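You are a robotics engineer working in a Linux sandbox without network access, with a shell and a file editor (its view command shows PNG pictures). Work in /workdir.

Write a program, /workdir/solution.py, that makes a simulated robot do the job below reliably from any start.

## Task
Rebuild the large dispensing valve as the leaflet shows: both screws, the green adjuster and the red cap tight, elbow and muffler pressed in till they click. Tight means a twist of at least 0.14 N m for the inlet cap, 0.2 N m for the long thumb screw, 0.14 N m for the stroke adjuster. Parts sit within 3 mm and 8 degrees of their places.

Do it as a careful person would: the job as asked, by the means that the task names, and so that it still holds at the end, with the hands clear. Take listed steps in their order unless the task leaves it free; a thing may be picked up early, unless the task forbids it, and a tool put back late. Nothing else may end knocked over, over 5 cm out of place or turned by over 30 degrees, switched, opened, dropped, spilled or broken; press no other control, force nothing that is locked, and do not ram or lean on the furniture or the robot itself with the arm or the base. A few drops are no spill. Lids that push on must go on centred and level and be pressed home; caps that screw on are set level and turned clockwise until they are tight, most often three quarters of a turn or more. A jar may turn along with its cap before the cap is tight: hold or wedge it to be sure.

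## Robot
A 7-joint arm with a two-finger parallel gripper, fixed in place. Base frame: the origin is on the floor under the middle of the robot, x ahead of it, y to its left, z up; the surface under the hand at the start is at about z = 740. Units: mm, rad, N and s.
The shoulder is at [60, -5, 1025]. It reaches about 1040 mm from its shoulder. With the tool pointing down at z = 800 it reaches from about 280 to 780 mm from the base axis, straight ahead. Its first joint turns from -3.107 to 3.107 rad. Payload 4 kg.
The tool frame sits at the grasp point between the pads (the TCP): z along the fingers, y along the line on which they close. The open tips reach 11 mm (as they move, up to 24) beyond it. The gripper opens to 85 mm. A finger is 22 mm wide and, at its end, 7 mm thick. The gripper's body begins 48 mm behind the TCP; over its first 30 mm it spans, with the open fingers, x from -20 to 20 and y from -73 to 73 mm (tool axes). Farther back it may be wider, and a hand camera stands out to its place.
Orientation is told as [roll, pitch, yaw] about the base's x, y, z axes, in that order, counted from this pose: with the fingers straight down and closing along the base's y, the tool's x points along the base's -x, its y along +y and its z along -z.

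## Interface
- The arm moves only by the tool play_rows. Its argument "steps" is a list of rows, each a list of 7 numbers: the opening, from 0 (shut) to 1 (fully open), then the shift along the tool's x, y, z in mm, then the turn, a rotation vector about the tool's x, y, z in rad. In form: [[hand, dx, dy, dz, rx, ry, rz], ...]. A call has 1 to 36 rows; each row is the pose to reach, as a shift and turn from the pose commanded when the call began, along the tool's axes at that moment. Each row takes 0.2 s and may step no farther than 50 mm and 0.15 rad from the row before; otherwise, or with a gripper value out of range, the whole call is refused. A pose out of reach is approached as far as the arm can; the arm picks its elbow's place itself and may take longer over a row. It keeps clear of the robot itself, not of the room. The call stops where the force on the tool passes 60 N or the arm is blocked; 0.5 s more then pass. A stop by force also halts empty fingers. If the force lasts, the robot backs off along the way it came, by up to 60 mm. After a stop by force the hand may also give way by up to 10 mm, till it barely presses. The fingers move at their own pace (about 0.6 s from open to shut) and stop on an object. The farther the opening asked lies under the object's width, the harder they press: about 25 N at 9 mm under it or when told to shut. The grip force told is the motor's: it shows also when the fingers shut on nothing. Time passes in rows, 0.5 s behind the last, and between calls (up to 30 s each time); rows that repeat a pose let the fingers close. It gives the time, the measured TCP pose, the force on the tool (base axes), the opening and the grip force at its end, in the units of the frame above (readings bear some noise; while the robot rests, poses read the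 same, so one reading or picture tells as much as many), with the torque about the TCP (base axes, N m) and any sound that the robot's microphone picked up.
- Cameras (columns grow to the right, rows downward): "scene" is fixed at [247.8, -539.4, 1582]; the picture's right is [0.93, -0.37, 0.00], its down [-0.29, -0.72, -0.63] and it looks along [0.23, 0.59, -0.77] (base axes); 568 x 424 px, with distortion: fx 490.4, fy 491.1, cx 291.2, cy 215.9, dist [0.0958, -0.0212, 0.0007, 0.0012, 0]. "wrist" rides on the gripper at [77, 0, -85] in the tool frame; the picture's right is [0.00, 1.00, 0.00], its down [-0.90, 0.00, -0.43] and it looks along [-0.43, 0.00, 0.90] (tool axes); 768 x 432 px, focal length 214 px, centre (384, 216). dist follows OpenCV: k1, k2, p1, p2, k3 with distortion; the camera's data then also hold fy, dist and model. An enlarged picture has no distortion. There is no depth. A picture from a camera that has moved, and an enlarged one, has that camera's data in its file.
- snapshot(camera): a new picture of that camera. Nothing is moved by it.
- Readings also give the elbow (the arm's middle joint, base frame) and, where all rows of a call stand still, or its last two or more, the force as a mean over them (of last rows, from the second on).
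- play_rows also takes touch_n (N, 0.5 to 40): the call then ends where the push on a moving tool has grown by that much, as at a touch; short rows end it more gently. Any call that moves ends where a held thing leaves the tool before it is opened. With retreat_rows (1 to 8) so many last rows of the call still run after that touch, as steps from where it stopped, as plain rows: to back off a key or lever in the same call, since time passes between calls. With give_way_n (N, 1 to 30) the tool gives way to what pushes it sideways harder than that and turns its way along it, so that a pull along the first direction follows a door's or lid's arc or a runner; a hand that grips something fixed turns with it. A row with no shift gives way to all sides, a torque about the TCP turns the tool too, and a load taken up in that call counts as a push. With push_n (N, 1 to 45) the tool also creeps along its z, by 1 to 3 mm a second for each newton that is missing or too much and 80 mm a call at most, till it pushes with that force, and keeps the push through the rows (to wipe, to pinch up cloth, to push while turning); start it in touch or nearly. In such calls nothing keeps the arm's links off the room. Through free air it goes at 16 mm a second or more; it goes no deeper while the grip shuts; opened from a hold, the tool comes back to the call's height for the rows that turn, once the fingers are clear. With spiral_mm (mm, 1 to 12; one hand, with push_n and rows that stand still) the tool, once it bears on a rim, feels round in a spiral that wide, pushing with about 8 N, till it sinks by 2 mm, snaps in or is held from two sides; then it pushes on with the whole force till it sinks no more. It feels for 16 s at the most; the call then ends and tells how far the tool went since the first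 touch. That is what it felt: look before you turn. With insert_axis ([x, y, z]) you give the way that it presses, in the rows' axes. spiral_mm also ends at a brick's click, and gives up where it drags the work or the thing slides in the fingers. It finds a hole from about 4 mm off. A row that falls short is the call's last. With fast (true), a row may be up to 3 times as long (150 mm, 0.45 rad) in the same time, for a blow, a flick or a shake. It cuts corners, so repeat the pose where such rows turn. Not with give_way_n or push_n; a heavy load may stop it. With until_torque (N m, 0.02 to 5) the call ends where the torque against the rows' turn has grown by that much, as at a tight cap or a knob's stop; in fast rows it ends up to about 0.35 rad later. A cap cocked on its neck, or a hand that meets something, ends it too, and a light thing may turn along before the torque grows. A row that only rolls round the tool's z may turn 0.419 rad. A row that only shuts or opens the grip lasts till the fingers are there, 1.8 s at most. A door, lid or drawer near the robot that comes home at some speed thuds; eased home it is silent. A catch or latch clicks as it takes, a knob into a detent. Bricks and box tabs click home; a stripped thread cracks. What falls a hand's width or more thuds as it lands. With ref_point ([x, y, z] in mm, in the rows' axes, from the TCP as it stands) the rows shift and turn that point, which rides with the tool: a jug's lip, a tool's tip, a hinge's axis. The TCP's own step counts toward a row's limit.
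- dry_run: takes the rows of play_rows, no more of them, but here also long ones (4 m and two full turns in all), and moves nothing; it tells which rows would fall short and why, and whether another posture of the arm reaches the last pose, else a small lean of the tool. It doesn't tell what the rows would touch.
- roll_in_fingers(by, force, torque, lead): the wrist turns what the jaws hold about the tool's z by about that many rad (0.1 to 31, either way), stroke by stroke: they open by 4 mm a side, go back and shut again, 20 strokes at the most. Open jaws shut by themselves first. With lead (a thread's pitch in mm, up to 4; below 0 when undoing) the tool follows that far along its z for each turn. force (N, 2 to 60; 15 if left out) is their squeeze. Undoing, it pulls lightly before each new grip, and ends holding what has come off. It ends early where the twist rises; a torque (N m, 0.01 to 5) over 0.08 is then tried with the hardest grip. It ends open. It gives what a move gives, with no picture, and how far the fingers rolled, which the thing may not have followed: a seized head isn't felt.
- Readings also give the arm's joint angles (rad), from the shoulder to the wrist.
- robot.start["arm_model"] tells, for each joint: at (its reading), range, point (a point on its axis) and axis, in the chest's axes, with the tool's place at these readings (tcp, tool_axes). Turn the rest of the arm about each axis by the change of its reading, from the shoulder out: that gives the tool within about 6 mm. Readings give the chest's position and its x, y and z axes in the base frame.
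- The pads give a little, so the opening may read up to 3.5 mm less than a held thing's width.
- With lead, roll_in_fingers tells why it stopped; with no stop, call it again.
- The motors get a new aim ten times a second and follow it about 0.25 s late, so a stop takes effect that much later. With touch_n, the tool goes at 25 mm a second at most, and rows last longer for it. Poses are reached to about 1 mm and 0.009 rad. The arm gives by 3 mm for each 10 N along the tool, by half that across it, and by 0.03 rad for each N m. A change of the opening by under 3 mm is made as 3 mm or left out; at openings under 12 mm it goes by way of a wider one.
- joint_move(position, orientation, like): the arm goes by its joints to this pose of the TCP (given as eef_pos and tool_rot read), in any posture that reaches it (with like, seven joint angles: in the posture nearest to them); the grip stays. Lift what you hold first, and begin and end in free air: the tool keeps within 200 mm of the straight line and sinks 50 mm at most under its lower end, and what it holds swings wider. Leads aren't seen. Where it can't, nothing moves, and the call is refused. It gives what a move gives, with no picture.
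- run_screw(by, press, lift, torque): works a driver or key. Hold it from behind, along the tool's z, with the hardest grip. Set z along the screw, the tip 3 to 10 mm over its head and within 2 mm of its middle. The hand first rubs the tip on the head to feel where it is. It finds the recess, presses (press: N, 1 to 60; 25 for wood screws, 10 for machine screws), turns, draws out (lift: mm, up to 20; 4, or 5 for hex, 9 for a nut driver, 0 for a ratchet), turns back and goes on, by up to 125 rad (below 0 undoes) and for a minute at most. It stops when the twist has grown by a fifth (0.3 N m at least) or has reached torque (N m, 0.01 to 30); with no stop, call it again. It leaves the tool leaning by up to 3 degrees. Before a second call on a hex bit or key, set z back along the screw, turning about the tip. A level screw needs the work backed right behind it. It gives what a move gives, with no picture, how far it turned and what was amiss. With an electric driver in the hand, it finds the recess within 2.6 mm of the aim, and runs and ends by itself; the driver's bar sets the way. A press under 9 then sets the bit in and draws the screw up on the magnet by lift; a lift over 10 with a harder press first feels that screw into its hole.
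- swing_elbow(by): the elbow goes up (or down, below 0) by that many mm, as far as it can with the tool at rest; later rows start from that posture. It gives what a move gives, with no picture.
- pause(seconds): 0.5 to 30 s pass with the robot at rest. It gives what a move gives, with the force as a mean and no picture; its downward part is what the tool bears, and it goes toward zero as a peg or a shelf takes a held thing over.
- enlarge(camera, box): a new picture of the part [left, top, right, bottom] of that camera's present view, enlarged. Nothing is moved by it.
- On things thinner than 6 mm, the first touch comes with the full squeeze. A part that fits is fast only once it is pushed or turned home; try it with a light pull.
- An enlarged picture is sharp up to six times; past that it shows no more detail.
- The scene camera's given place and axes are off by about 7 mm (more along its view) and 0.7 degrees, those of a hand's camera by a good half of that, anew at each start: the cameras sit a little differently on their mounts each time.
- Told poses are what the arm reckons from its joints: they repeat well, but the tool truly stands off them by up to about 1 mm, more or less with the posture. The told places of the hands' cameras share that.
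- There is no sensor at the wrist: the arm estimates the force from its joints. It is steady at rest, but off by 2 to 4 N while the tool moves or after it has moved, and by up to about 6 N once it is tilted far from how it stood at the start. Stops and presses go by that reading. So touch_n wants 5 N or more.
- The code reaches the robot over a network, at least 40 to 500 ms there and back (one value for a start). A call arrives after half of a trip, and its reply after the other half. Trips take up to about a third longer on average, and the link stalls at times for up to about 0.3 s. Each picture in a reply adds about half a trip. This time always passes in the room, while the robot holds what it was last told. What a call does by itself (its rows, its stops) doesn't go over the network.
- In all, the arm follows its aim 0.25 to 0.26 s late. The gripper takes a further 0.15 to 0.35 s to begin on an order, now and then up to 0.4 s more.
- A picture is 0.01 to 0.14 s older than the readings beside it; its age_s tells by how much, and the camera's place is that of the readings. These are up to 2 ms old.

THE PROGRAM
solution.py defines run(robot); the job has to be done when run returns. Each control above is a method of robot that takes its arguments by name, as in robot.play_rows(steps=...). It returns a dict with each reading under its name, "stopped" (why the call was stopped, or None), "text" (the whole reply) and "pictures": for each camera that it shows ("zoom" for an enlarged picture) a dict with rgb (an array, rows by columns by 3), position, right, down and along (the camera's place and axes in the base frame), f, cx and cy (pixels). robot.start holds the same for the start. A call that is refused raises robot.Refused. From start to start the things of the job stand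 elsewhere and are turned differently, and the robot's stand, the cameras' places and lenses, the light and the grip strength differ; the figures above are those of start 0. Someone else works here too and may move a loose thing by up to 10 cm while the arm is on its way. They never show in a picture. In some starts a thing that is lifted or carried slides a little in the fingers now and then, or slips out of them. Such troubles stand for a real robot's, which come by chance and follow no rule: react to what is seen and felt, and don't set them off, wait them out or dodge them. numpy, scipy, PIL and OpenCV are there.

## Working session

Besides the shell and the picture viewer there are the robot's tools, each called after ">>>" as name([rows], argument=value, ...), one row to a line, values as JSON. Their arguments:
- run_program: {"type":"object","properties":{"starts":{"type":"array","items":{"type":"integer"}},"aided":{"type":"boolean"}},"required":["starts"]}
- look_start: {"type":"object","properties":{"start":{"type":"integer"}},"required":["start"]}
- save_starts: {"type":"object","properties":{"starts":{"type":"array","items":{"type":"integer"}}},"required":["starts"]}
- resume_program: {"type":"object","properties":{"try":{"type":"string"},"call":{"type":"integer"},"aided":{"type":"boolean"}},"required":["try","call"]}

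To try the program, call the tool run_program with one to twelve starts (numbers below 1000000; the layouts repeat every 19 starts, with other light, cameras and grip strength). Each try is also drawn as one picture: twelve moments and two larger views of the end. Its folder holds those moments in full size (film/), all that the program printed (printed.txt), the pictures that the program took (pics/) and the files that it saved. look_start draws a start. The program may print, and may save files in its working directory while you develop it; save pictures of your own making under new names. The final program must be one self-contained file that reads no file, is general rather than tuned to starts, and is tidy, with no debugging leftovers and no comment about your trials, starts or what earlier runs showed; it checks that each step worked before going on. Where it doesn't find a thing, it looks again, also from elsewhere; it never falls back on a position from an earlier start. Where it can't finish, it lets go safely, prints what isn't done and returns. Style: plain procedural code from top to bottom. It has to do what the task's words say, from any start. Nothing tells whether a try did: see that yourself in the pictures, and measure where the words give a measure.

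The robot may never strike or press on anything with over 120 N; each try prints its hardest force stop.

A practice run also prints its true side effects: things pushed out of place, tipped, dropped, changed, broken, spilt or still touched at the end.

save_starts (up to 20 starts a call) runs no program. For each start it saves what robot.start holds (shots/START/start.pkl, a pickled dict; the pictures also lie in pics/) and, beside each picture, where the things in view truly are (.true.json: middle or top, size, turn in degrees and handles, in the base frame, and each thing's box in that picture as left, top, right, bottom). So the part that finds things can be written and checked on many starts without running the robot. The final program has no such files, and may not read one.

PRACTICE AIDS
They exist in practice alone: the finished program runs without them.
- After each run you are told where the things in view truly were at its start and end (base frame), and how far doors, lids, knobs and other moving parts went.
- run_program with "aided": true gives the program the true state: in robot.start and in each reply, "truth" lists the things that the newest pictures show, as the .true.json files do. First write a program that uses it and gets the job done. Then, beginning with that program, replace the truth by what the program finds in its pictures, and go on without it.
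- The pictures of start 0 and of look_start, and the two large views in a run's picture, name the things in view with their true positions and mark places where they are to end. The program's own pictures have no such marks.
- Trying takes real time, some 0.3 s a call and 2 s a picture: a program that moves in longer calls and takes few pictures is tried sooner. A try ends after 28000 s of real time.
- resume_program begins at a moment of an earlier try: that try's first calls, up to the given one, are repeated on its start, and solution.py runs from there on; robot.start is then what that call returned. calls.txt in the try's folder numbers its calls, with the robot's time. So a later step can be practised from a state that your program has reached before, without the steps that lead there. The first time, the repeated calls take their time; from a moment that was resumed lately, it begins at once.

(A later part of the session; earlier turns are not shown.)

```bash
cd /workdir; cat t_plan.py; cat t_room.py; cat dl.py; ls v | head -60; ls runs
```

```text
from dl import *
import time
def load_room(a):
    if os.path.exists('v/room_%s.pkl'%a):
        T,C=pickle.load(open('v/room_%s.pkl'%a,'rb')); state.things={k:new_thing(*v) for k,v in T.items()}; state.clutter=C
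    else: restore(sorted(glob.glob('runs/*_start%s/ck_*.pkl'%a),key=lambda f:(-int(f[5:8]),f))[0])
if __name__=='__main__':
  for a in sys.argv[1].split(','):
    load_room(a); out=[]; t0=time.time()
    for name,place in SOCKETS.items():
        txt=''
        for k in range(4):
            th=state.things[name]; pts=obstacles(name)
            plan=plan_next(th,place,pts) or plan_rest(th,place,pts)
            if plan is None: txt+=' NONE'; break
            tl=tilt_of(plan.grasp.tool)
            if plan.place is None: th.pose=plan.goal; txt+=' rest(%.2f)'%tl
            elif plan.place is not place: th.pose=state.things[plan.place.host].pose@plan.spot; txt+=' rack(%.2f)'%tl
            else:
                if abs(tl)>0.01 and th.pose[2,2]>.9 or abs(tilt_of(plan.low))>0.95 or txt: txt+=' in(%.2f,%.2f)'%(tl,tilt_of(plan.low))
                break
        th.pose=state.things[place.host].pose@place.pose
        if txt: out.append(name+txt)
    print(a,'%.0fs'%(time.time()-t0),'; '.join(out),flush=True)
# rebuilds v/room_S.pkl for layouts from survey data (with offline lens calibration)
from t_true import *
from t_cal import cal_views,bundle
def build(s):
    run=run_of(s); vs=survey_views(s); ws=survey_views(s,'w'); cv=cal_views(run)
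    if cv:
        p0=pose_of(np.r_[np.mean([v.placed[0][:2,3] for v in cv],0),812],spin(PI/2*UP))
        x,rms,info,(m,p)=bundle(cv,p0,'fz')
        for v in vs+ws: v.pose=v.told@m; v.f*=1+x[10]
        state.things={'valve':new_thing('valve',p)}; state.things['valve'].score=1
    else:
        x=np.zeros(13); state.things={}; identify(vs,{'valve':RESTS['valve']},0.1)
    for names in (["tall rack", "low rack", "cover", "cylinder", "plate"], [name for name in SOCKETS if name in MODELS]):
        identify(vs, {name: RESTS[name][:2 if name == "elbow" else 1] for name in names}, 0.15)
    state.things.update(zip(['first screw','second screw'], screws_in_rack(vs)))
    identify(vs,{n:RESTS[kind_of(n)] for n in SOCKETS},0.15)
    map_room(vs+ws); T=true_places(s)
    bad=[k for k,t in state.things.items() if k in T and min(np.linalg.norm(middle_of(t)[:2]-c) for c in T[k])>22]
    print(s,'L',s%19,'lens %.3f z %.1f'%(x[10],state.things['valve'].pose[2,3]),{k:round(t.score,2) for k,t in state.things.items() if t.score<.3},'missing',[n for n in SOCKETS if n not in state.things],'wrong',bad,flush=True)
    pickle.dump(({k:(t.kind,t.pose) for k,t in state.things.items()},state.clutter,state.table_top),open('v/room_%d.pkl'%(s%19),'wb'))
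if __name__=='__main__':
    for s in map(int,sys.argv[1].split(',')): build(s)
import importlib, sys, glob
from dv import *
exec(open('solution.py').read(),globals())
state.reply={'time_s':0,'gripper_width':85}; state.held=None; state.failed=[]; state.done=[]; note=lambda *a:None
def LV(run,pat):
    f=sorted(glob.glob(f'runs/{run}/o*{pat}*.pkl'))[0]; d=pickle.load(open(f,'rb'))
    return SimpleNamespace(rgb=d['rgb'],pose=d['pose'],told=d['told'],f=d['f'],centre=d['centre'],fields={},maps=None,covers=[(fingers(d['width']),d['tool'])],tool=d['tool'],placed=d['placed'])
def overlay(view,model,pose,im=None,col=(255,0,255),k=1):
    if im is None: im=cv2.resize(view.rgb,None,fx=k,fy=k,interpolation=cv2.INTER_CUBIC)
    _,px,_=seen_edges(view,model,pose)
    for u,v in (px+.5)*k-.5: cv2.circle(im,(int(round(u*16)),int(round(v*16))),12,col,-1,cv2.LINE_AA,4)
    return im
def LD(run,tag,mount=None):
    d=pickle.load(open(f'runs/{run}/o_{tag}.pkl','rb'))
    return SimpleNamespace(rgb=d['rgb'],pose=d['told']@(np.eye(4) if mount is None else mount),told=d['told'],f=d['f'],centre=d['centre'],fields={},maps=None,covers=[(fingers(d['width']),d['tool'])],tool=d['tool'])
def true_things(s):
    d={}
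    for n in (s%19,s%19+19):
      for c in ('scene','wrist'):
        for t in json.load(open(f'shots/{n}/pics/000_{c}.true.json'))['things']:
            if t['name'] in NM:
                k=NM[t['name']]
                if k=='screw':
                    if all(np.linalg.norm(np.array(t['centre'])-x['centre'])>10 for x in d.get(k,[])): d.setdefault(k,[]).append(t)
                else: d[k]=[t]
    return d
a.png
a.txt
b.png
b.txt
c.png
id_19.pkl
id_20.pkl
id_21.pkl
id_22.pkl
id_23.pkl
id_24.pkl
id_25.pkl
id_26.pkl
id_27.pkl
id_28.pkl
mounts22.pkl
o.png
room_0.pkl
room_1.pkl
room_10.pkl
room_11.pkl
room_12.pkl
room_13.pkl
room_14.pkl
room_15.pkl
room_16.pkl
room_17.pkl
room_18.pkl
room_2.pkl
room_3.pkl
room_4.pkl
room_6.pkl
room_7.pkl
room_8.pkl
room_9.pkl
sights_a.pkl
sights_b.pkl
true_0.pkl
true_1.pkl
true_2.pkl
true_3.pkl
true_4.pkl
true_5.pkl
true_6.pkl
true_7.pkl
true_8.pkl
true_9.pkl
002_start0
003_start0
004_start0
005_start0
006_start0
007_start0
007_start1
007_start14
007_start15
007_start18
007_start2
007_start3
007_start4
007_start5
007_start6
007_start7
007_start9
008_start13
008_start14
008_start15
008_start16
008_start2
008_start4
008_start5
008_start9
009_start0
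010_start0
011_start0
012_start0
013_start0
014_start0
015_start0
016_start0
017_start0
019_start19
019_start20
019_start21
019_start22
019_start23
019_start24
019_start25
019_start26
019_start27
019_start28
020_start29
020_start30
020_start31
020_start32
020_start33
020_start34
020_start35
020_start36
020_start37
021_start29
021_start30
021_start32
021_start33
021_start34
021_start35
022_start22
022_start24
022_start29
022_start32
022_start33
022_start38
```

```bash
cd /workdir; cat t_cal4.py; echo ------; cat t_cal5.py; echo; ls runs/022_start38 | head -40
```

```text
from t_cal3 import *
from t_cal import told_f
D=pickle.load(open('v/sights_a.pkl','rb'))|pickle.load(open('v/sights_b.pkl','rb'))
def solve(p0,S):
    def misfit(x):
        mount=pose_of(x[:3],spin(x[3:6])); pose=turned_about(pose_of(x[6:9])@p0,p0[:3,3],x[9]); out=[x/[4,4,8,.01,.01,.01,20,20,.1,.1]]
        for s in S:
            l=unapply(s.tool@REL@mount,apply(pose,s.loc)); u=l[:,:2]/l[:,2:]
            out.append(((u*s.f0+s.centre-s.px)*s.nr).sum(1)/s.scale*np.sqrt(60*s.w))
        return np.concatenate(out)
    r=optimize.least_squares(misfit,np.zeros(10),x_scale='jac'); return r.x,np.sqrt((r.fun[10:]**2).sum()/360)
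if __name__=='__main__':
  M={}
  for run,(p0,S) in D.items():
    x,rms=solve(p0,S); mount=M[run]=pose_of(x[:3],spin(x[3:6])); print(run,x,round(rms,2)); out=[]
    for f in sorted(glob.glob(f'runs/{run}/o*insert*.pkl'))[:7]:
        d=pickle.load(open(f,'rb')); v=LV(run,f.split('/')[-1][1:-4]); v.pose=v.tool@REL@mount
        kind=kind_of(d['held']); m=MODELS[kind]; spec=GRASPS[kind]
        g=d['grip']; pt=apply(g,spec.point); nominal=np.array([0,0,tip_reach(spec.width)-PAD_DEPTH])
        p=v.tool@g; fr=pose_of(apply(p,spec.point),v.tool[:3,:3])
        for it in range(2): p,q=refine([v],m,p,(3,3,3,.004,.004,.004),fr,(12,8,6,4,3,2),v.covers)
        out.append('%s %.2f %s'%(kind[:4],q,(unapply(v.tool,apply(p,spec.point))-nominal).round(1)))
    print('   ',*out)
  pickle.dump(M,open('v/mounts22.pkl','wb'))
------
from t_cal4 import *
M=pickle.load(open('v/mounts22.pkl','rb'))
def finger_sight(run,k,d):
    v=LD(run,'w%02d'%k); v.pose=REL@M[run]; v.f=214.2; m=pads(d); p=np.eye(4)
    for it in range(2): p,q=refine([v],m,p,(2,2,2,.004,.004,.004),reaches=(4,3,2,2))
    pts,px,nr=seen_edges(v,m,p); off,cl=edge_offsets(v,px,nr,2); w=cl/(1+(2.5*off/2)**2)**2
    loc=unapply(p,pts); h,t,ww,tip,L=d
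    frac=np.c_[loc[:,0]/ww,np.sign(loc[:,1]),(np.abs(loc[:,1])-h)/t,(tip-loc[:,2])/L]
    return SimpleNamespace(frac=frac,px=px+off[:,None]*nr,nr=nr,w=w/w.sum(),centre=v.centre,q=q,v=v,m=m,p=p)
d=np.array([43,6,11.2,11,37.5])
for it in range(2):
    F={run:[finger_sight(run,k,d) for k in (4,7,6)] for run in D}; print({r[-2:]:[round(f.q,2) for f in F[r]] for r in F})
    def misfit(X):
        d=X[:5]; out=[(d-D0)/[1,1,.3,1,1]]
        for i,(run,(p0,S)) in enumerate(D.items()):
            x=X[5+11*i:16+11*i]
            mount=pose_of(x[:3],spin(x[3:6])); pose=turned_about(pose_of(x[7:10])@p0,p0[:3,3],x[10]); out.append(x/[4,4,8,.01,.01,.01,.02,20,20,.3,.1])
            for s in S:
                l=unapply(s.tool@REL@mount,apply(pose,s.loc)); u=l[:,:2]/l[:,2:]*(1+x[6])
                out.append(((u*s.f0+s.centre-s.px)*s.nr).sum(1)/s.scale*np.sqrt(20*s.w))
            for s in F[run]:
                l=unapply(REL@mount,loc_of(s.frac,d)); u=l[:,:2]/l[:,2:]*(1+x[6])
                out.append(((u*214.2+s.centre-s.px)*s.nr).sum(1)/2*np.sqrt(100*s.w))
        misfit.out=out
        return np.concatenate(out)
    r=optimize.least_squares(misfit,np.r_[d,np.zeros(11*len(D))],x_scale='jac'); d=r.x[:5]; print(d); X=r.x[5:].reshape(-1,11); print(X)
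    for run,x in zip(D,X): M[run]=pose_of(x[:3],spin(x[3:6]))
misfit(r.x); print(np.array([np.linalg.norm(o) for o in misfit.out[1:]]).reshape(-1,10)/np.sqrt([1]+[20]*6+[100]*3))
for run,x in zip(D,X):
    out=[]
    for f in sorted(glob.glob(f'runs/{run}/o*insert*.pkl'))[:7]:
        dd=pickle.load(open(f,'rb')); v=LV(run,f.split('/')[-1][1:-4]); v.pose=v.tool@REL@M[run]; v.f=told_f(run,v)*(1+x[6])
        kind=kind_of(dd['held']); m=MODELS[kind]; spec=GRASPS[kind]
        g=dd['grip']; nominal=np.array([0,0,tip_reach(spec.width)-PAD_DEPTH])
        p=v.tool@g; fr=pose_of(apply(p,spec.point),v.tool[:3,:3])
        for it in range(2): p,q=refine([v],m,p,(3,3,3,.004,.004,.004),fr,(12,8,6,4,3,2),v.covers)
        e=unapply(v.tool,apply(p,spec.point))-nominal
        out.append('%s %s'%(kind[:4],np.array([e@[.8,0,.6],e[1],e@[-.6,0,.8]]).round(1)))
    print('   ',*out)
sheet([overlay(f.v,f.m,f.p,k=4)[900:1500,950:2100] for f in (F['022_start32'][1],F['022_start38'][1])],'v/o.png',1,.8)

calls.txt
ck_00108.pkl
ck_00139.pkl
ck_00176.pkl
ck_00204.pkl
ck_00224.pkl
ck_00251.pkl
ck_00278.pkl
ck_00309.pkl
ck_00338.pkl
ck_00392.pkl
ck_00425.pkl
ck_00457.pkl
ck_00493.pkl
ck_00527.pkl
ck_00559.pkl
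ck_00589.pkl
ck_00662.pkl
film
film.png
log.txt
o001_cal.jpg
o001_cal.pkl
o002_cal.jpg
o002_cal.pkl
o003_cal.jpg
o003_cal.pkl
o004_cal.jpg
o004_cal.pkl
o005_cal.jpg
o005_cal.pkl
o006_cal.jpg
o006_cal.pkl
o007_rack.jpg
o007_rack.pkl
o008_refit_strainer.jpg
o008_refit_strainer.pkl
o009_insert_strainer.jpg
o009_insert_strainer.pkl
o010_check_strainer.jpg
```

```bash
cd /workdir; cat t_cal3.py; echo -----; cat t_cal.py; echo ----; cat t_true.py; cat runs/022_start38/log.txt | cut -c1-220 | head -150
```

```text
from t_cal2 import *
REL=pose_of([76.8,0.03,-84.55],spin([-0.3487,-0.3487,1.5417]))
def pads(d):
    h,t,w,tip,L=d
    return shape([block(None,(-w,w),sorted((s*h,s*(h+t))),(tip-L,tip)) for s in (-1,1)],(),1.5)
D0=np.array([42.65,7,11,11.05,37.5])
def finger_sight(run,k,d):
    v=LD(run,'w%02d'%k); v.pose=REL.copy(); v.f=214.2; m=pads(d); tried=[]
    for z in np.arange(-12,13,2.): tried.append(search(v,m,[pose_of([0,0,z])],9))
    p=max(tried,key=lambda r:r[1])[0]
    for it in range(2): p,q=refine([v],m,p,(8,8,8,.02,.02,.02),reaches=(4,3,2,2))
    pts,px,nr=seen_edges(v,m,p); off,cl=edge_offsets(v,px,nr,2); w=cl/(1+(2.5*off/2)**2)**2
    loc=unapply(p,pts); h,t,ww,tip,L=d
    frac=np.c_[loc[:,0]/ww,np.sign(loc[:,1]),(np.abs(loc[:,1])-h)/t,(tip-loc[:,2])/L]
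    return SimpleNamespace(frac=frac,px=px+off[:,None]*nr,nr=nr,w=w/w.sum(),centre=v.centre,q=q,v=v,m=m,p=p)
def loc_of(fr,d): return np.c_[fr[:,0]*d[2],fr[:,1]*(d[0]+fr[:,2]*d[1]),d[3]-fr[:,3]*d[4]]
if __name__=='__main__':
    D=pickle.load(open('v/sights_a.pkl','rb'))|pickle.load(open('v/sights_b.pkl','rb')); d=D0
    for it in range(2):
        F={run:[finger_sight(run,k,d) for k in (4,7,6)] for run in D}; print({r[-2:]:[round(f.q,2) for f in F[r]] for r in F})
        def misfit(X):
            d=X[:5]; out=[(d-D0)/[1,1,.3,1,1]]
            for i,(run,(p0,S)) in enumerate(D.items()):
                x=X[5+11*i:16+11*i]
                mount=pose_of(x[:3],spin(x[3:6])); pose=turned_about(pose_of(x[7:10])@p0,p0[:3,3],x[10]); out.append(x/[4,4,4,.01,.01,.01,.03,20,20,.3,.1])
                for s in S:
                    l=unapply(s.tool@REL@mount,apply(pose,s.loc)); u=l[:,:2]/l[:,2:]*(1+x[6])
                    out.append(((u*s.f0+s.centre-s.px)*s.nr).sum(1)/s.scale*np.sqrt(60*s.w))
                for s in F[run]:
                    l=unapply(REL@mount,loc_of(s.frac,d)); u=l[:,:2]/l[:,2:]*(1+x[6])
                    out.append(((u*214.2+s.centre-s.px)*s.nr).sum(1)/2*np.sqrt(200*s.w))
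            misfit.out=out
            return np.concatenate(out)
        r=optimize.least_squares(misfit,np.r_[d,np.zeros(11*len(D))],x_scale='jac'); d=r.x[:5]; print(d); print(r.x[5:].reshape(-1,11))
        misfit(r.x); print(np.array([np.linalg.norm(o) for o in misfit.out[1:]]).reshape(-1,10)/np.sqrt([1]+[60]*6+[200]*3))
    sheet([overlay(f.v,f.m,f.p,k=4)[900:1500,950:2100] for f in (F['022_start32'][1],F['022_start38'][1])],'v/o.png',1,1)
-----
from dl import *
_J={}
def told_f(run,v):
    if run not in _J: _J[run]=[json.load(open(f)) for f in sorted(glob.glob(f'runs/{run}/pics/*zoom.json'))]
    return min(_J[run],key=lambda j:np.abs(np.array(j['position'])-v.told[:3,3]).sum()+abs(j['cx']-.5-v.centre[0])+abs(j['cy']-.5-v.centre[1])+abs(j['f']/v.f-1))['f']
def cal_views(run):
    out=[]
    for f in sorted(glob.glob(f'runs/{run}/o*_cal.pkl')):
        v=LV(run,f.split('/')[-1][1:-4]); v.pose=v.told; v.f0=v.f=told_f(run,v); out.append(v)
    return out
def bundle(vs,valve_pose,free):
    model=MODELS['valve']; x=np.zeros(13)
    sig=np.array([4,4,4,.01,.01,.01,20,20,.02,.1,.04,1e-6,1e-6]); 
    if 'z' in free: sig[8]=20
    if 'f' not in free: sig[10]=1e-6
    if 'k' in free: sig[11]=.05
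    if 'a' in free: sig[12]=.02
    def unpack(x): return pose_of(x[:3],spin(x[3:6])), turned_about(pose_of(x[6:9])@valve_pose,valve_pose[:3,3],x[9])
    S=[]
    for v in vs:
        best=None
        for sc in np.arange(0.94,1.061,0.015):
            v.f=v.f0*sc
            p,s=search(v,model,[valve_pose],14,v.covers)
            if best is None or s>best[0]: best=(s,p,sc)
        v.f=v.f0*best[2]
        p,m=refine([v],model,best[1],(8,8,12,.03,.03,.03),covers=v.covers,reaches=(5,4,3,3,2,2))
        pts,px,nr=seen_edges(v,model,p,v.covers); k=in_frame(v,px); pts,px,nr=pts[k],px[k],nr[k]
        off,cl=edge_offsets(v,px,nr,2); w=cl/(1+(2.5*off/2)**2)**2
        S.append((v,unapply(p,pts),px+off[:,None]*nr,nr,w,best[2],m))
    def misfit(x):
        mount,pose=unpack(x); out=[x/sig]
        for v,loc,px,nr,w,_,_ in S:
            l=unapply(v.told@mount,apply(pose,loc)); u=l[:,:2]/l[:,2:]
            u=u*(1+x[10]+x[11]*(u**2).sum(1,keepdims=True))*[1,1+x[12]]
            out.append(((u*v.f0+v.centre-px)*nr).sum(1)*np.sqrt(8*w/w.sum()))
        return np.concatenate(out)
    r=optimize.least_squares(misfit,x,x_scale='jac')
    return r.x,np.sqrt((r.fun[13:]**2).sum()/8/len(S)),[(round(s[5],3),round(s[6],2)) for s in S],unpack(r.x)
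if __name__=='__main__':
  np.set_printoptions(suppress=True,linewidth=200)
  for s in sys.argv[1].split(','):
    run=sorted(glob.glob('runs/*_start%s'%s))[-1][5:]; vs=cal_views(run)
    p0=pose_of(np.r_[np.mean([v.placed[0][:2,3] for v in vs],0),812],spin(PI/2*UP))
    for free in sys.argv[2].split(','):
        x,rms,info,(m,p)=bundle(vs,p0,free)
        print(s,free,'rms %.2f'%rms,x[:3].round(1),x[3:6].round(4),p[:3,3].round(1),x[9].round(4),x[10:].round(3),[i[1] for i in info],flush=True)
----
from t_det import *
def full_views(vs,th):
    h=hull_of(th)[::7]; out=[]
    for v in vs:
        px=project(v,h); f=in_frame(v,px).mean()
        if f>0.85 and (explained(v,[],1)[tuple(np.clip(px[:,::-1].astype(int),0,[431,767]).T)]).mean()<0.1: out.append(v)
    return out
def true_poses(s):
    fn='v/true_%d.pkl'%(s%19)
    if os.path.exists(fn): return pickle.load(open(fn,'rb'))
    vs=survey_views(s); T=true_places(s); P={}
    for kind,cs in T.items():
        if kind=='screw': continue
        best=None
        for rest in rests_of(kind):
            th=new_thing(kind,rest)
            yaws=[0] if is_round(th) else [PI/2] if kind in('valve','low rack','tall rack') else np.arange(60)*PI/30
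            for v in full_views(vs,new_thing('cap',pose_of(np.r_[cs[0],750]))):
                poses=[pose_of(np.r_[cs[0],740],spin(y*UP))@rest for y in yaws]
                p,sc=search(v,th.model,poses,9,v.covers)
                t=new_thing(kind,p); t.pose=fit_resting(v,t,2,0.05,v.covers)
                e,c=likeness(v,t.model,t.pose,v.covers)
                if best is None or e*c**.5>best[0]: best=(e*c**.5,t.pose)
        if best: P[kind]=best[1]
    pickle.dump(P,open(fn,'wb')); return P
if __name__=='__main__':
    for s in map(int,sys.argv[1].split(',')): print(s,len(true_poses(s)))
[  59] cal 0.64 <[517.31, -19.85, 816.75] [0.0006, -0.0045, 1.577]> 0.96
[  62] cal 0.60 <[518.46, -17.05, 813.12] [-0.0008, -0.0067, 1.5759]> 0.96
[  68] cal 0.60 <[515.32, -21.85, 812.4] [-0.0011, 0.0009, 1.5741]> 0.99
[  71] cal 0.62 <[513.63, -20.79, 811.1] [-0.002, 0.001, 1.5767]> 0.99
[  76] cal 0.64 <[519.98, -22.31, 814.74] [-0.0062, 0.0025, 1.5769]> 0.97
[  80] cal 0.64 <[518.38, -23.13, 812.07] [-0.0116, -0.0025, 1.5737]> 0.97
[  80] mount <[1.5, -2.84, -5.34] [0.0004, -0.01, 0.0087]> lens 0.995 valve <[518.26, -20.18, 812.79] [0.0, 0.0, 1.5644]> 6
[ 108] screw in rack 0.31 [-0.48, 61.82, 4.0]
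[ 108] screw in rack 0.00 [-2.56, -0.87, 4.0]
[ 108] screw in rack 0.36 [-1.05, -63.55, 4.0]
[ 108] stock {'piston': 0.21} missing []
[ 108] checkpoint 0
[ 108] plan strainer pick -3.46 0.00 38.30 put valve [518.79, 62.82, 857.38] 1.57 0.00
[ 118] refit strainer e 0.68 c 0.66 moved [-1.81, -1.65, 0.0]
[ 124] closed strainer 14.40 off [0.05, 0.37, -0.18] [-0.5, -1.2, -0.1]
[ 128] grip strainer [0.62, 0.61] [-0.21, 0.41, -0.02, 0.01] [-0.04, 0.47, -0.28, 0.01] 
[ 128]    truth strainer [-1.3, -0.63, -0.4] tilt 1 yaw -5.00
[ 132] host 0.46 [-0.2, -0.08, 0.0] aim error [0.44, 0.58, -0.09]
[ 135] lowered strainer short -0.51 off [0.044, 0.076] [-0.6, -1.3, -0.3] None
[ 139] check strainer e 0.59 c 0.75 off [-0.2, -0.71, 0.21] -0.00
[ 139] checkpoint 1
[ 139] plan cap pick -0.94 0.00 52 put valve [518.79, 62.82, 854.69] 1.57 0.00
[ 149] refit cap e 0.72 c 0.62 moved [-0.11, -0.79, 0.0]
[ 154] closed cap 27.60 off [0.77, 0.38, -0.5] [0.9, -0.8, 1.2]
[ 164] grip cap [0.64, 0.64] [0.25, -0.24, -0.03, -0.0] [0.12, -0.25, 0.11, -0.01] 
[ 164]    truth cap [0.11, -0.79, -0.1] tilt 0 yaw -97.00
[ 168] host 0.57 [-0.16, -0.175, 0.0] aim error [-0.18, -0.03, -0.48]
[ 171] lowered cap short -0.48 off [0.22, -0.43] [-1.5, -0.4, 7.3] None
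[ 176] check cap e 0.81 c 0.93 off [0.02, -0.85, 0.01] 0.00
[ 176] checkpoint 2
[ 176] plan seat pick -2.51 0.00 45 put valve [518.26, -20.18, 839.59] 1.57 0.00
[ 183] refit seat e 0.72 c 0.55 moved [-0.11, -0.29, 0.0]
[ 188] closed seat 20.80 off [0.073, 0.068, 0.101] [0.5, -1.8, 0.5]
[ 196] grip seat [0.57, 0.57] [0.13, 0.158, -0.121, -0.004] [0.15, 0.162, -0.168, -0.006] 
[ 196]    truth seat [-0.86, 0.12, 0.1] tilt 0 yaw 63.00
[ 199] host 0.46 [0.04, -0.066, 0.003] aim error [-0.02, -0.36, 0.02]
[ 201] lowered seat short -0.37 off [-0.02, 0.24] [-0.4, -1.8, -1.3] None
[ 204] checkpoint 3
[ 204] plan lantern ring pick -4.40 0.00 45 put valve [518.26, -20.18, 839.59] 1.57 -0.00
[ 206] refit lantern ring e 0.68 c 0.52 moved [0.1, 0.93, 0.0]
[ 212] closed lantern ring 20.80 off [0.45, 0.28, 0.0] [0.9, -0.1, 0.6]
[ 215] grip lantern ring [0.56, 0.58] [-0.098, 0.108, -0.184, -0.005] [0.18, 0.14, -0.59, -0.0] 
[ 215]    truth lantern ring [-0.47, -0.07, -0.1] tilt 0 yaw -174.00
[ 219] host 0.45 [0.12, -0.21, 0.0] aim error [-0.04, 0.56, -0.31]
[ 220] lowered lantern ring short -0.03 off [-0.44, 0.46] [0.7, -0.2, -0.9] None
[ 224] check lantern ring e 0.60 c 0.95 off [0.12, -0.132, 0.101] -0.00
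[ 224] checkpoint 4
[ 224] plan packing pick -2.83 0.00 45 put valve [518.26, -20.18, 841.09] 1.57 0.00
[ 230] refit packing e 0.68 c 0.72 moved [-1.09, -0.87, 0.0]
[ 235] closed packing 20.40 off [-0.47, 0.19, 0.4] [0.7, -0.4, 0.8]
[ 241] grip packing [0.57, 0.58] [-0.04, 0.22, -0.13, -0.01] [0.12, 0.23, -0.38, -0.01] 
[ 241]    truth packing [-0.95, 0.23, 0.2] tilt 0 yaw 14.00
[ 245] host 0.45 [0.157, -0.105, 0.001] aim error [0.22, 0.1, 0.24]
[ 246] lowered packing short -0.06 off [0.125, 0.101] [0.6, -1.7, 0.5] None
[ 251] check packing e 0.67 c 1.00 off [0.34, -0.02, -1.49] -0.00
[ 251] checkpoint 5
[ 251] plan plate pick -3.20 0.00 68 put valve [518.26, -20.18, 837.94] 1.56 0.00
[ 256] refit plate e 0.73 c 0.82 moved [-0.069, -0.02, 0.0]
[ 261] closed plate 43.90 off [0.81, 0.1, 0.26] [0.9, -2.0, 1.2]
[ 266] grip plate [0.69, 0.69] [-0.29, 0.2, -0.33, -0.01] [-0.0, 0.23, -0.79, -0.01] 
[ 266]    truth plate [-0.55, 0.28, 0.4] tilt 0 yaw -90.00
[ 270] host 0.36 [0.142, -0.119, 0.001] aim error [-0.24, 0.18, 0.52]
[ 273] lowered plate short 0.72 off [-0.04, 0.48] [-0.1, 0.6, 0.6] None
[ 278] check plate e 0.66 c 0.84 off [-0.005, -0.04, 0.144] 0.00
[ 278] checkpoint 6
[ 278] plan cylinder pick -2.44 0.00 68 put plate [518.26, -20.18, 870.94] 1.56 -0.00
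[ 285] refit cylinder e 0.69 c 0.71 moved [-0.98, -0.48, 0.0]
[ 291] closed cylinder 43.90 off [0.4, 0.03, -0.14] [1.5, -1.8, -0.3]
[ 298] grip cylinder [0.64, 0.65] [0.09, -0.02, -0.42, -0.01] [0.18, -0.01, -0.58, -0.0] 
[ 298]    truth cylinder [-0.36, 0.06, 0.2] tilt 0 yaw -90.00
[ 302] host 0.62 [0.01, -0.24, -0.0] aim error [0.28, -0.44, 0.33]
[ 304] lowered cylinder short 0.43 off [0.176, 0.163] [1.7, -0.2, -3.4] None
[ 309] check cylinder e 0.72 c 0.69 off [0.117, 0.062, -0.007] -0.00
[ 309] checkpoint 7
[ 309] plan buffer ring pick -2.51 0.00 52 put cylinder [518.26, -20.18, 897.19] -4.71 0.00
[ 316] refit buffer ring e 0.56 c 1.05 moved [0.66, 0.58, 0.0]
[ 321] closed buffer ring 28.30 off [-0.5, 0.63, -0.1] [0.9, -1.7, -0.1]
[ 329] grip buffer ring [0.57, 0.64] [-0.07, 0.06, -0.34, -0.02] [0.39, 0.17, -0.99, -0.02] 
[ 329]    truth buffer ring [-0.95, -0.13, -0.4] tilt 0 yaw 24.00
[ 333] host 0.55 [0.185, -0.166, 0.005] aim error [-0.39, 0.27, 0.13]
[ 334] lowered buffer ring short 0.27 off [0.014, 0.067] [0.6, -1.9, 0.4] None
[ 338] check buffer ring e 0.58 c 0.90 off [-0.43, -0.81, 1.97] -0.00
[ 338] checkpoint 8
[ 338] plan piston pick -4.38 0.00 38 put None [467.76, 253.3, 773.09] -4.23 0.00
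[ 342] refit piston e 0.42 c 0.70 moved [-6.77, 1.77, 0.0]
[ 348] closed piston 14.00 off [0.8, 0.01, 0.11] [1.2, -1.2, -0.2]
[ 356] set down [0.38, 0.23, 0.4] [-0.8, -0.9, -0.2]
[ 358] plan piston pick -4.23 0.80 38 put cylinder [518.26, -33.05, 898.52] 1.57 -0.77
[ 361] refit piston e 0.48 c 0.75 moved [3.68, 1.86, -0.0]
[ 367] closed piston 13.70 off [0.13, 0.46, -0.18] [-0.1, -4.1, -0.4]
[ 374] grip piston [0.45, 0.48] [-0.89, 0.54, 0.01, 0.01] [-1.07, 0.64, -0.51, -0.05] 
[ 374]    truth piston [-1.0, 1.24, -0.41] tilt 1 yaw -169.00
[ 378] host 0.64 [-0.54, -0.73, -0.01] aim error [0.26, 0.32, 0.19]
[ 386] lowered piston short -0.13 off [0.157, 0.119] [3.0, -1.8, 1.4] None
[ 392] check piston e 0.63 c 1.05 off [0.23, 0.71, -2.04] -0.00
[ 392] checkpoint 9
[ 392] plan spring pick -1.88 0.00 43.70 put cylinder [518.26, -20.18, 897.64] 1.57 0.00
[ 400] refit spring e 0.68 c 0.94 moved [-0.52, -1.07, 0.0]
[ 405] closed spring 20.00 off [-0.13, 0.46, -0.05] [1.5, 0.1, -0.7]
[ 414] grip spring [0.56, 0.54] [-0.31, 0.16, 0.02, -0.01] [-0.08, 0.19, -0.71, -0.01] 
[ 414]    truth spring [-0.36, -0.18, 1.3] tilt 0 yaw 33.00
[ 418] host 0.67 [0.15, -0.22, -0.0] aim error [-0.28, -0.01, -0.02]
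[ 421] lowered spring short -0.36 off [-0.38, 0.29] [0.8, -0.4, 0.1] None
[ 425] check spring e 0.60 c 0.98 off [-0.25, -0.04, -1.88] 0.00
[ 425] checkpoint 10
[ 425] plan cup pick -2.20 0.00 49.20 put cylinder [518.26, -20.18, 904.38] 1.57 0.00
[ 434] refit cup e 0.80 c 0.61 moved [-0.86, -0.5, 0.0]
[ 439] closed cup 25.20 off [0.22, 0.54, -0.18] [0.9, -2.6, 0.1]
[ 447] grip cup [0.6, 0.61] [-0.2, 0.37, -0.09, -0.01] [-0.01, 0.39, -0.38, -0.01] 
[ 447]    truth cup [-0.99, 0.15, -0.0] tilt 0 yaw 86.00
[ 451] host 0.40 [0.03, -0.185, -0.004] aim error [-0.28, -0.16, 0.09]
[ 453] lowered cup short 0.69 off [0.02, -0.26] [0.2, -1.4, 3.6] None
[ 457] check cup e 0.75 c 0.75 off [0.15, -0.16, 0.54] 0.00
[ 457] checkpoint 11
[ 457] plan cover pick -1.17 0.00 68 put cylinder [518.15, -38.18, 898.94] 1.56 -0.00
[ 466] refit cover e 0.68 c 0.95 moved [-0.11, -0.64, 0.0]
[ 472] closed cover 43.90 off [-0.31, 0.22, 0.06] [0.2, -1.2, 0.6]
[ 482] grip cover [0.66, 0.69] [-0.25, 0.28, -0.47, -0.0] [-0.15, 0.32, -0.79, -0.0] 
[ 482]    truth cover [0.0, 0.61, -0.22] tilt 0 yaw -90.00
[ 486] host 0.37 [-0.034, 0.0, -0.0] aim error [0.4, -0.11, -0.03]
[ 489] lowered cover short 0.07 off [-0.2, 0.29] [1.0, -2.0, -4.2] None
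[ 493] check cover e 0.70 c 0.95 off [0.176, -0.037, 0.163] 0.00
[ 493] checkpoint 12
[ 493] plan first screw pick -3.46 0.00 48.80 put cover [518.48, 14.82, 934.7] 1.57 0.00
[ 499] refit screw e 0.38 c 0.88 moved [-0.83, -0.16, -0.0]
[ 504] closed first screw 24.80 off [0.012, -0.027, -0.008] [-0.3, -1.7, 0.4]
[ 509] grip screw [0.49, 0.54] [0.148, 0.019, 0.04, 0.01] [-0.0, -0.15, 0.58, -0.08] 
[ 509]    truth screw [0.05, -1.4, -0.2] tilt 0 yaw -162.00
[ 513] host 0.72 [0.064, 0.102, 0.002] aim error [0.26, 0.23, -0.04]
[ 522] lowered first screw short -1.04 off [-0.04, 0.83] [-1.7, 0.0, 1.4] None
[ 527] check first screw e 0.42 c 0.78 off [-0.5, -0.03, 0.08] 0.00
[ 527] checkpoint 13
[ 527] plan second screw pick -3.77 0.00 48.80 put cover [518.04, -55.18, 934.7] -4.71 0.00
[ 531] refit screw e 0.40 c 0.80 moved [0.86, 1.51, 0.0]
[ 536] closed second screw 24.80 off [0.14, -0.24, -0.01] [1.0, -0.2, 0.0]
[ 541] grip screw [0.44, 0.43] [0.081, 0.117, -0.017, 0.006] [0.056, 0.053, -0.172, 0.058] 
[ 541]    truth screw [-0.25, -0.26, -0.6] tilt 0 yaw -144.00
[ 545] host 0.63 [0.36, -0.11, 0.0] aim error [-0.28, 0.07, -0.38]
[ 554] lowered second screw short -0.88 off [0.12, 0.47] [0.4, -0.7, 1.0] None
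[ 559] check second screw e 0.39 c 0.74 off [0.54, 0.25, -0.04] 0.00
[ 559] checkpoint 14
[ 559] plan adjuster pick -3.87 0.50 52.20 put cover [518.26, -33.32, 949.22] 1.57 -0.83
[ 565] refit adjuster e 0.52 c 0.62 moved [0.81, 1.12, 0.0]
[ 570] closed adjuster 27.90 off [-0.79, -0.24, 0.64] [0.1, -3.8, -0.7]
[ 578] grip adjuster [0.33, 0.29] [-0.43, 0.17, -0.04, 0.01] [-0.82, 0.26, -0.66, 0.04] 
[ 578]    truth adjuster [-0.05, 0.97, -0.39] tilt 0 yaw -89.00
[ 582] host 0.62 [-0.34, -0.02, -0.01] aim error [0.19, 0.44, 0.3]
[ 584] lowered adjuster short -0.10 off [0.69, 0.24] [2.5, -3.0, 8.0] None
[ 589] check adjuster e 0.55 c 1.00 off [-0.01, 0.66, -0.1] 0.00
[ 589] checkpoint 15
```

```bash
cd /workdir; cp -r src src_bak2; head -30 runs/022_start38/calls.txt | cut -c1-200; ls runs/022_start38/pics | head; cat runs/022_start38/pics/$(ls runs/022_start38/pics | grep json | sed -n 5p); grep -n "travel cut" -B3 -A2 runs/022_start29/log.txt | cut -c1-200 | head -40
```

```text
1 4.7 s play_rows
2 7.0 s play_rows
3 7.2 s enlarge
4 7.7 s enlarge
5 10.5 s play_rows
6 10.8 s enlarge
7 11.1 s enlarge
8 14.1 s play_rows
9 14.5 s enlarge
10 14.9 s enlarge
11 16.9 s play_rows
12 17.2 s enlarge
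13 17.5 s enlarge
14 20.4 s play_rows
15 20.8 s enlarge
16 21.2 s enlarge
17 24.2 s play_rows
18 24.5 s enlarge
19 24.8 s enlarge
20 26.7 s play_rows
21 27.0 s enlarge
22 27.4 s enlarge
23 30.3 s play_rows
24 30.5 s enlarge
25 30.9 s enlarge
26 33.9 s play_rows
27 34.2 s enlarge
28 34.5 s enlarge
29 36.5 s play_rows
30 36.7 s enlarge
000_scene.json
000_scene.png
000_wrist.json
000_wrist.png
004_zoom.json
004_zoom.png
005_zoom.json
005_zoom.png
007_zoom.json
007_zoom.png
{"position": [443.7, 19.5, 1122.1], "right": [0.0033, -1.0, -0.0013], "down": [-0.91, -0.0035, 0.4146], "along": [-0.4146, -0.0002, -0.91], "f": 600.0, "cx": 383.9, "cy": 293.6, "age_s": 0.036}184-[ 718] plan elbow pick -2.48 -0.65 49.40 put cover [523.16, -61.81, 924.04] -1.58 0.92
185-[ 720] refit elbow e 0.46 c 0.78 moved [-0.67, -1.22, 0.0]
186-[ 725] closed elbow 25.60 off [0.03, 0.07, -0.82] [-1.8, -0.1, 0.0]
187:[ 728] travel cut None (374.45234433445495, 1.7533955727091726)
188-[ 732] set down [-0.02, 0.52, -0.43] [-1.4, -0.5, -1.2]
189:[ 736] travel cut None (49.77350358330029, 0.7880004621355937)
190-[ 736] found again elbow <[423.22, 286.37, 746.5] [-1.4466, 0.7246, -0.7246]> 0.38
191-[ 736] plan elbow pick -2.50 -0.65 49.40 put cover [523.16, -61.81, 924.04] -1.58 0.92
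192-[ 738] refit elbow e 0.44 c 0.79 moved [-1.74, -0.26, 0.0]
193-[ 743] closed elbow 25.60 off [-0.33, -0.14, -0.22] [-1.5, -0.4, 1.1]
194:[ 746] travel cut None (374.3959107127422, 1.7611927291421678)
195-[ 750] set down [0.1, -0.27, 0.16] [-1.4, -0.7, 0.6]
196:[ 754] travel cut None (54.00693326389912, 0.8090885763517477)
197-[ 754] found again elbow <[423.07, 286.26, 746.5] [-1.4387, 0.7467, -0.7467]> 0.39
198-[ 754] plan elbow pick -2.53 -0.65 49.40 put cover [523.16, -61.81, 924.04] -1.58 0.92
199-[ 757] refit elbow e 0.46 c 0.80 moved [-1.28, 0.05, 0.0]
200-[ 762] closed elbow 25.60 off [1.21, -0.18, -0.12] [-2.2, -1.5, -0.6]
201:[ 764] travel cut None (372.8521381726986, 1.7749399299757327)
202-[ 769] set down [0.17, -0.11, 0.37] [-1.5, -0.6, 1.5]
203:[ 773] travel cut None (55.079796711107825, 0.8081170089101524)
204-[ 773] found again elbow <[423.79, 284.39, 746.5] [-1.4247, 0.7842, -0.7842]> 0.40
205-[ 773] plan elbow pick -2.58 -0.65 49.40 put cover [523.16, -61.81, 924.04] -1.58 0.92
206-[ 776] refit elbow e 0.32 c 0.69 moved [-1.13, -1.45, 0.0]
207-[ 780] closed elbow 25.60 off [0.29, -0.11, -0.32] [-1.6, -0.9, -0.8]
208:[ 783] travel cut None (368.68665637758494, 1.7724824365134986)
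209-[ 788] set down [0.6, 0.26, 0.15] [-1.7, -0.2, 0.0]
210:[ 792] travel cut None (51.96793847740604, 0.8026092577206629)
211-[ 792] found again elbow <[425.4, 283.0, 746.5] [-1.4265, 0.7796, -0.7796]> 0.38
212-[ 792] plan elbow pick -2.57 -0.65 49.40 put cover [523.16, -61.81, 924.04] -1.58 0.92
213-[ 794] refit elbow e 0.48 c 0.81 moved [-1.59, -0.24, 0.0]
214-[ 799] closed elbow 25.60 off [0.23, -0.31, -0.02] [-1.1, -0.5, 0.9]
215:[ 802] travel cut None (367.90080758867066, 1.789265476949261)
216-[ 807] set down [1.23, 0.25, -0.3] [-1.7, -0.1, 1.5]
217:[ 811] travel cut None (49.2138838893839, 0.7991825043570274)
218-[ 811] found again elbow <[427.53, 282.03, 746.5] [-1.4216, 0.7921, -0.7921]> 0.37
219-[ 811] plan elbow pick -2.59 -0.65 49.40 put cover [523.16, -61.81, 924.04] -1.58 0.92
220-[ 814] refit elbow e 0.46 c 0.79 moved [-1.72, -0.15, 0.0]
221-[ 819] closed elbow 25.60 off [0.13, 0.15, -0.32] [-2.5, -0.5, 0.0]
222:[ 822] travel cut None (365.1539259973272, 1.8031385201103456)
223-[ 826] set down [0.9, 0.31, -0.26] [-1.4, -0.4, 0.2]
```

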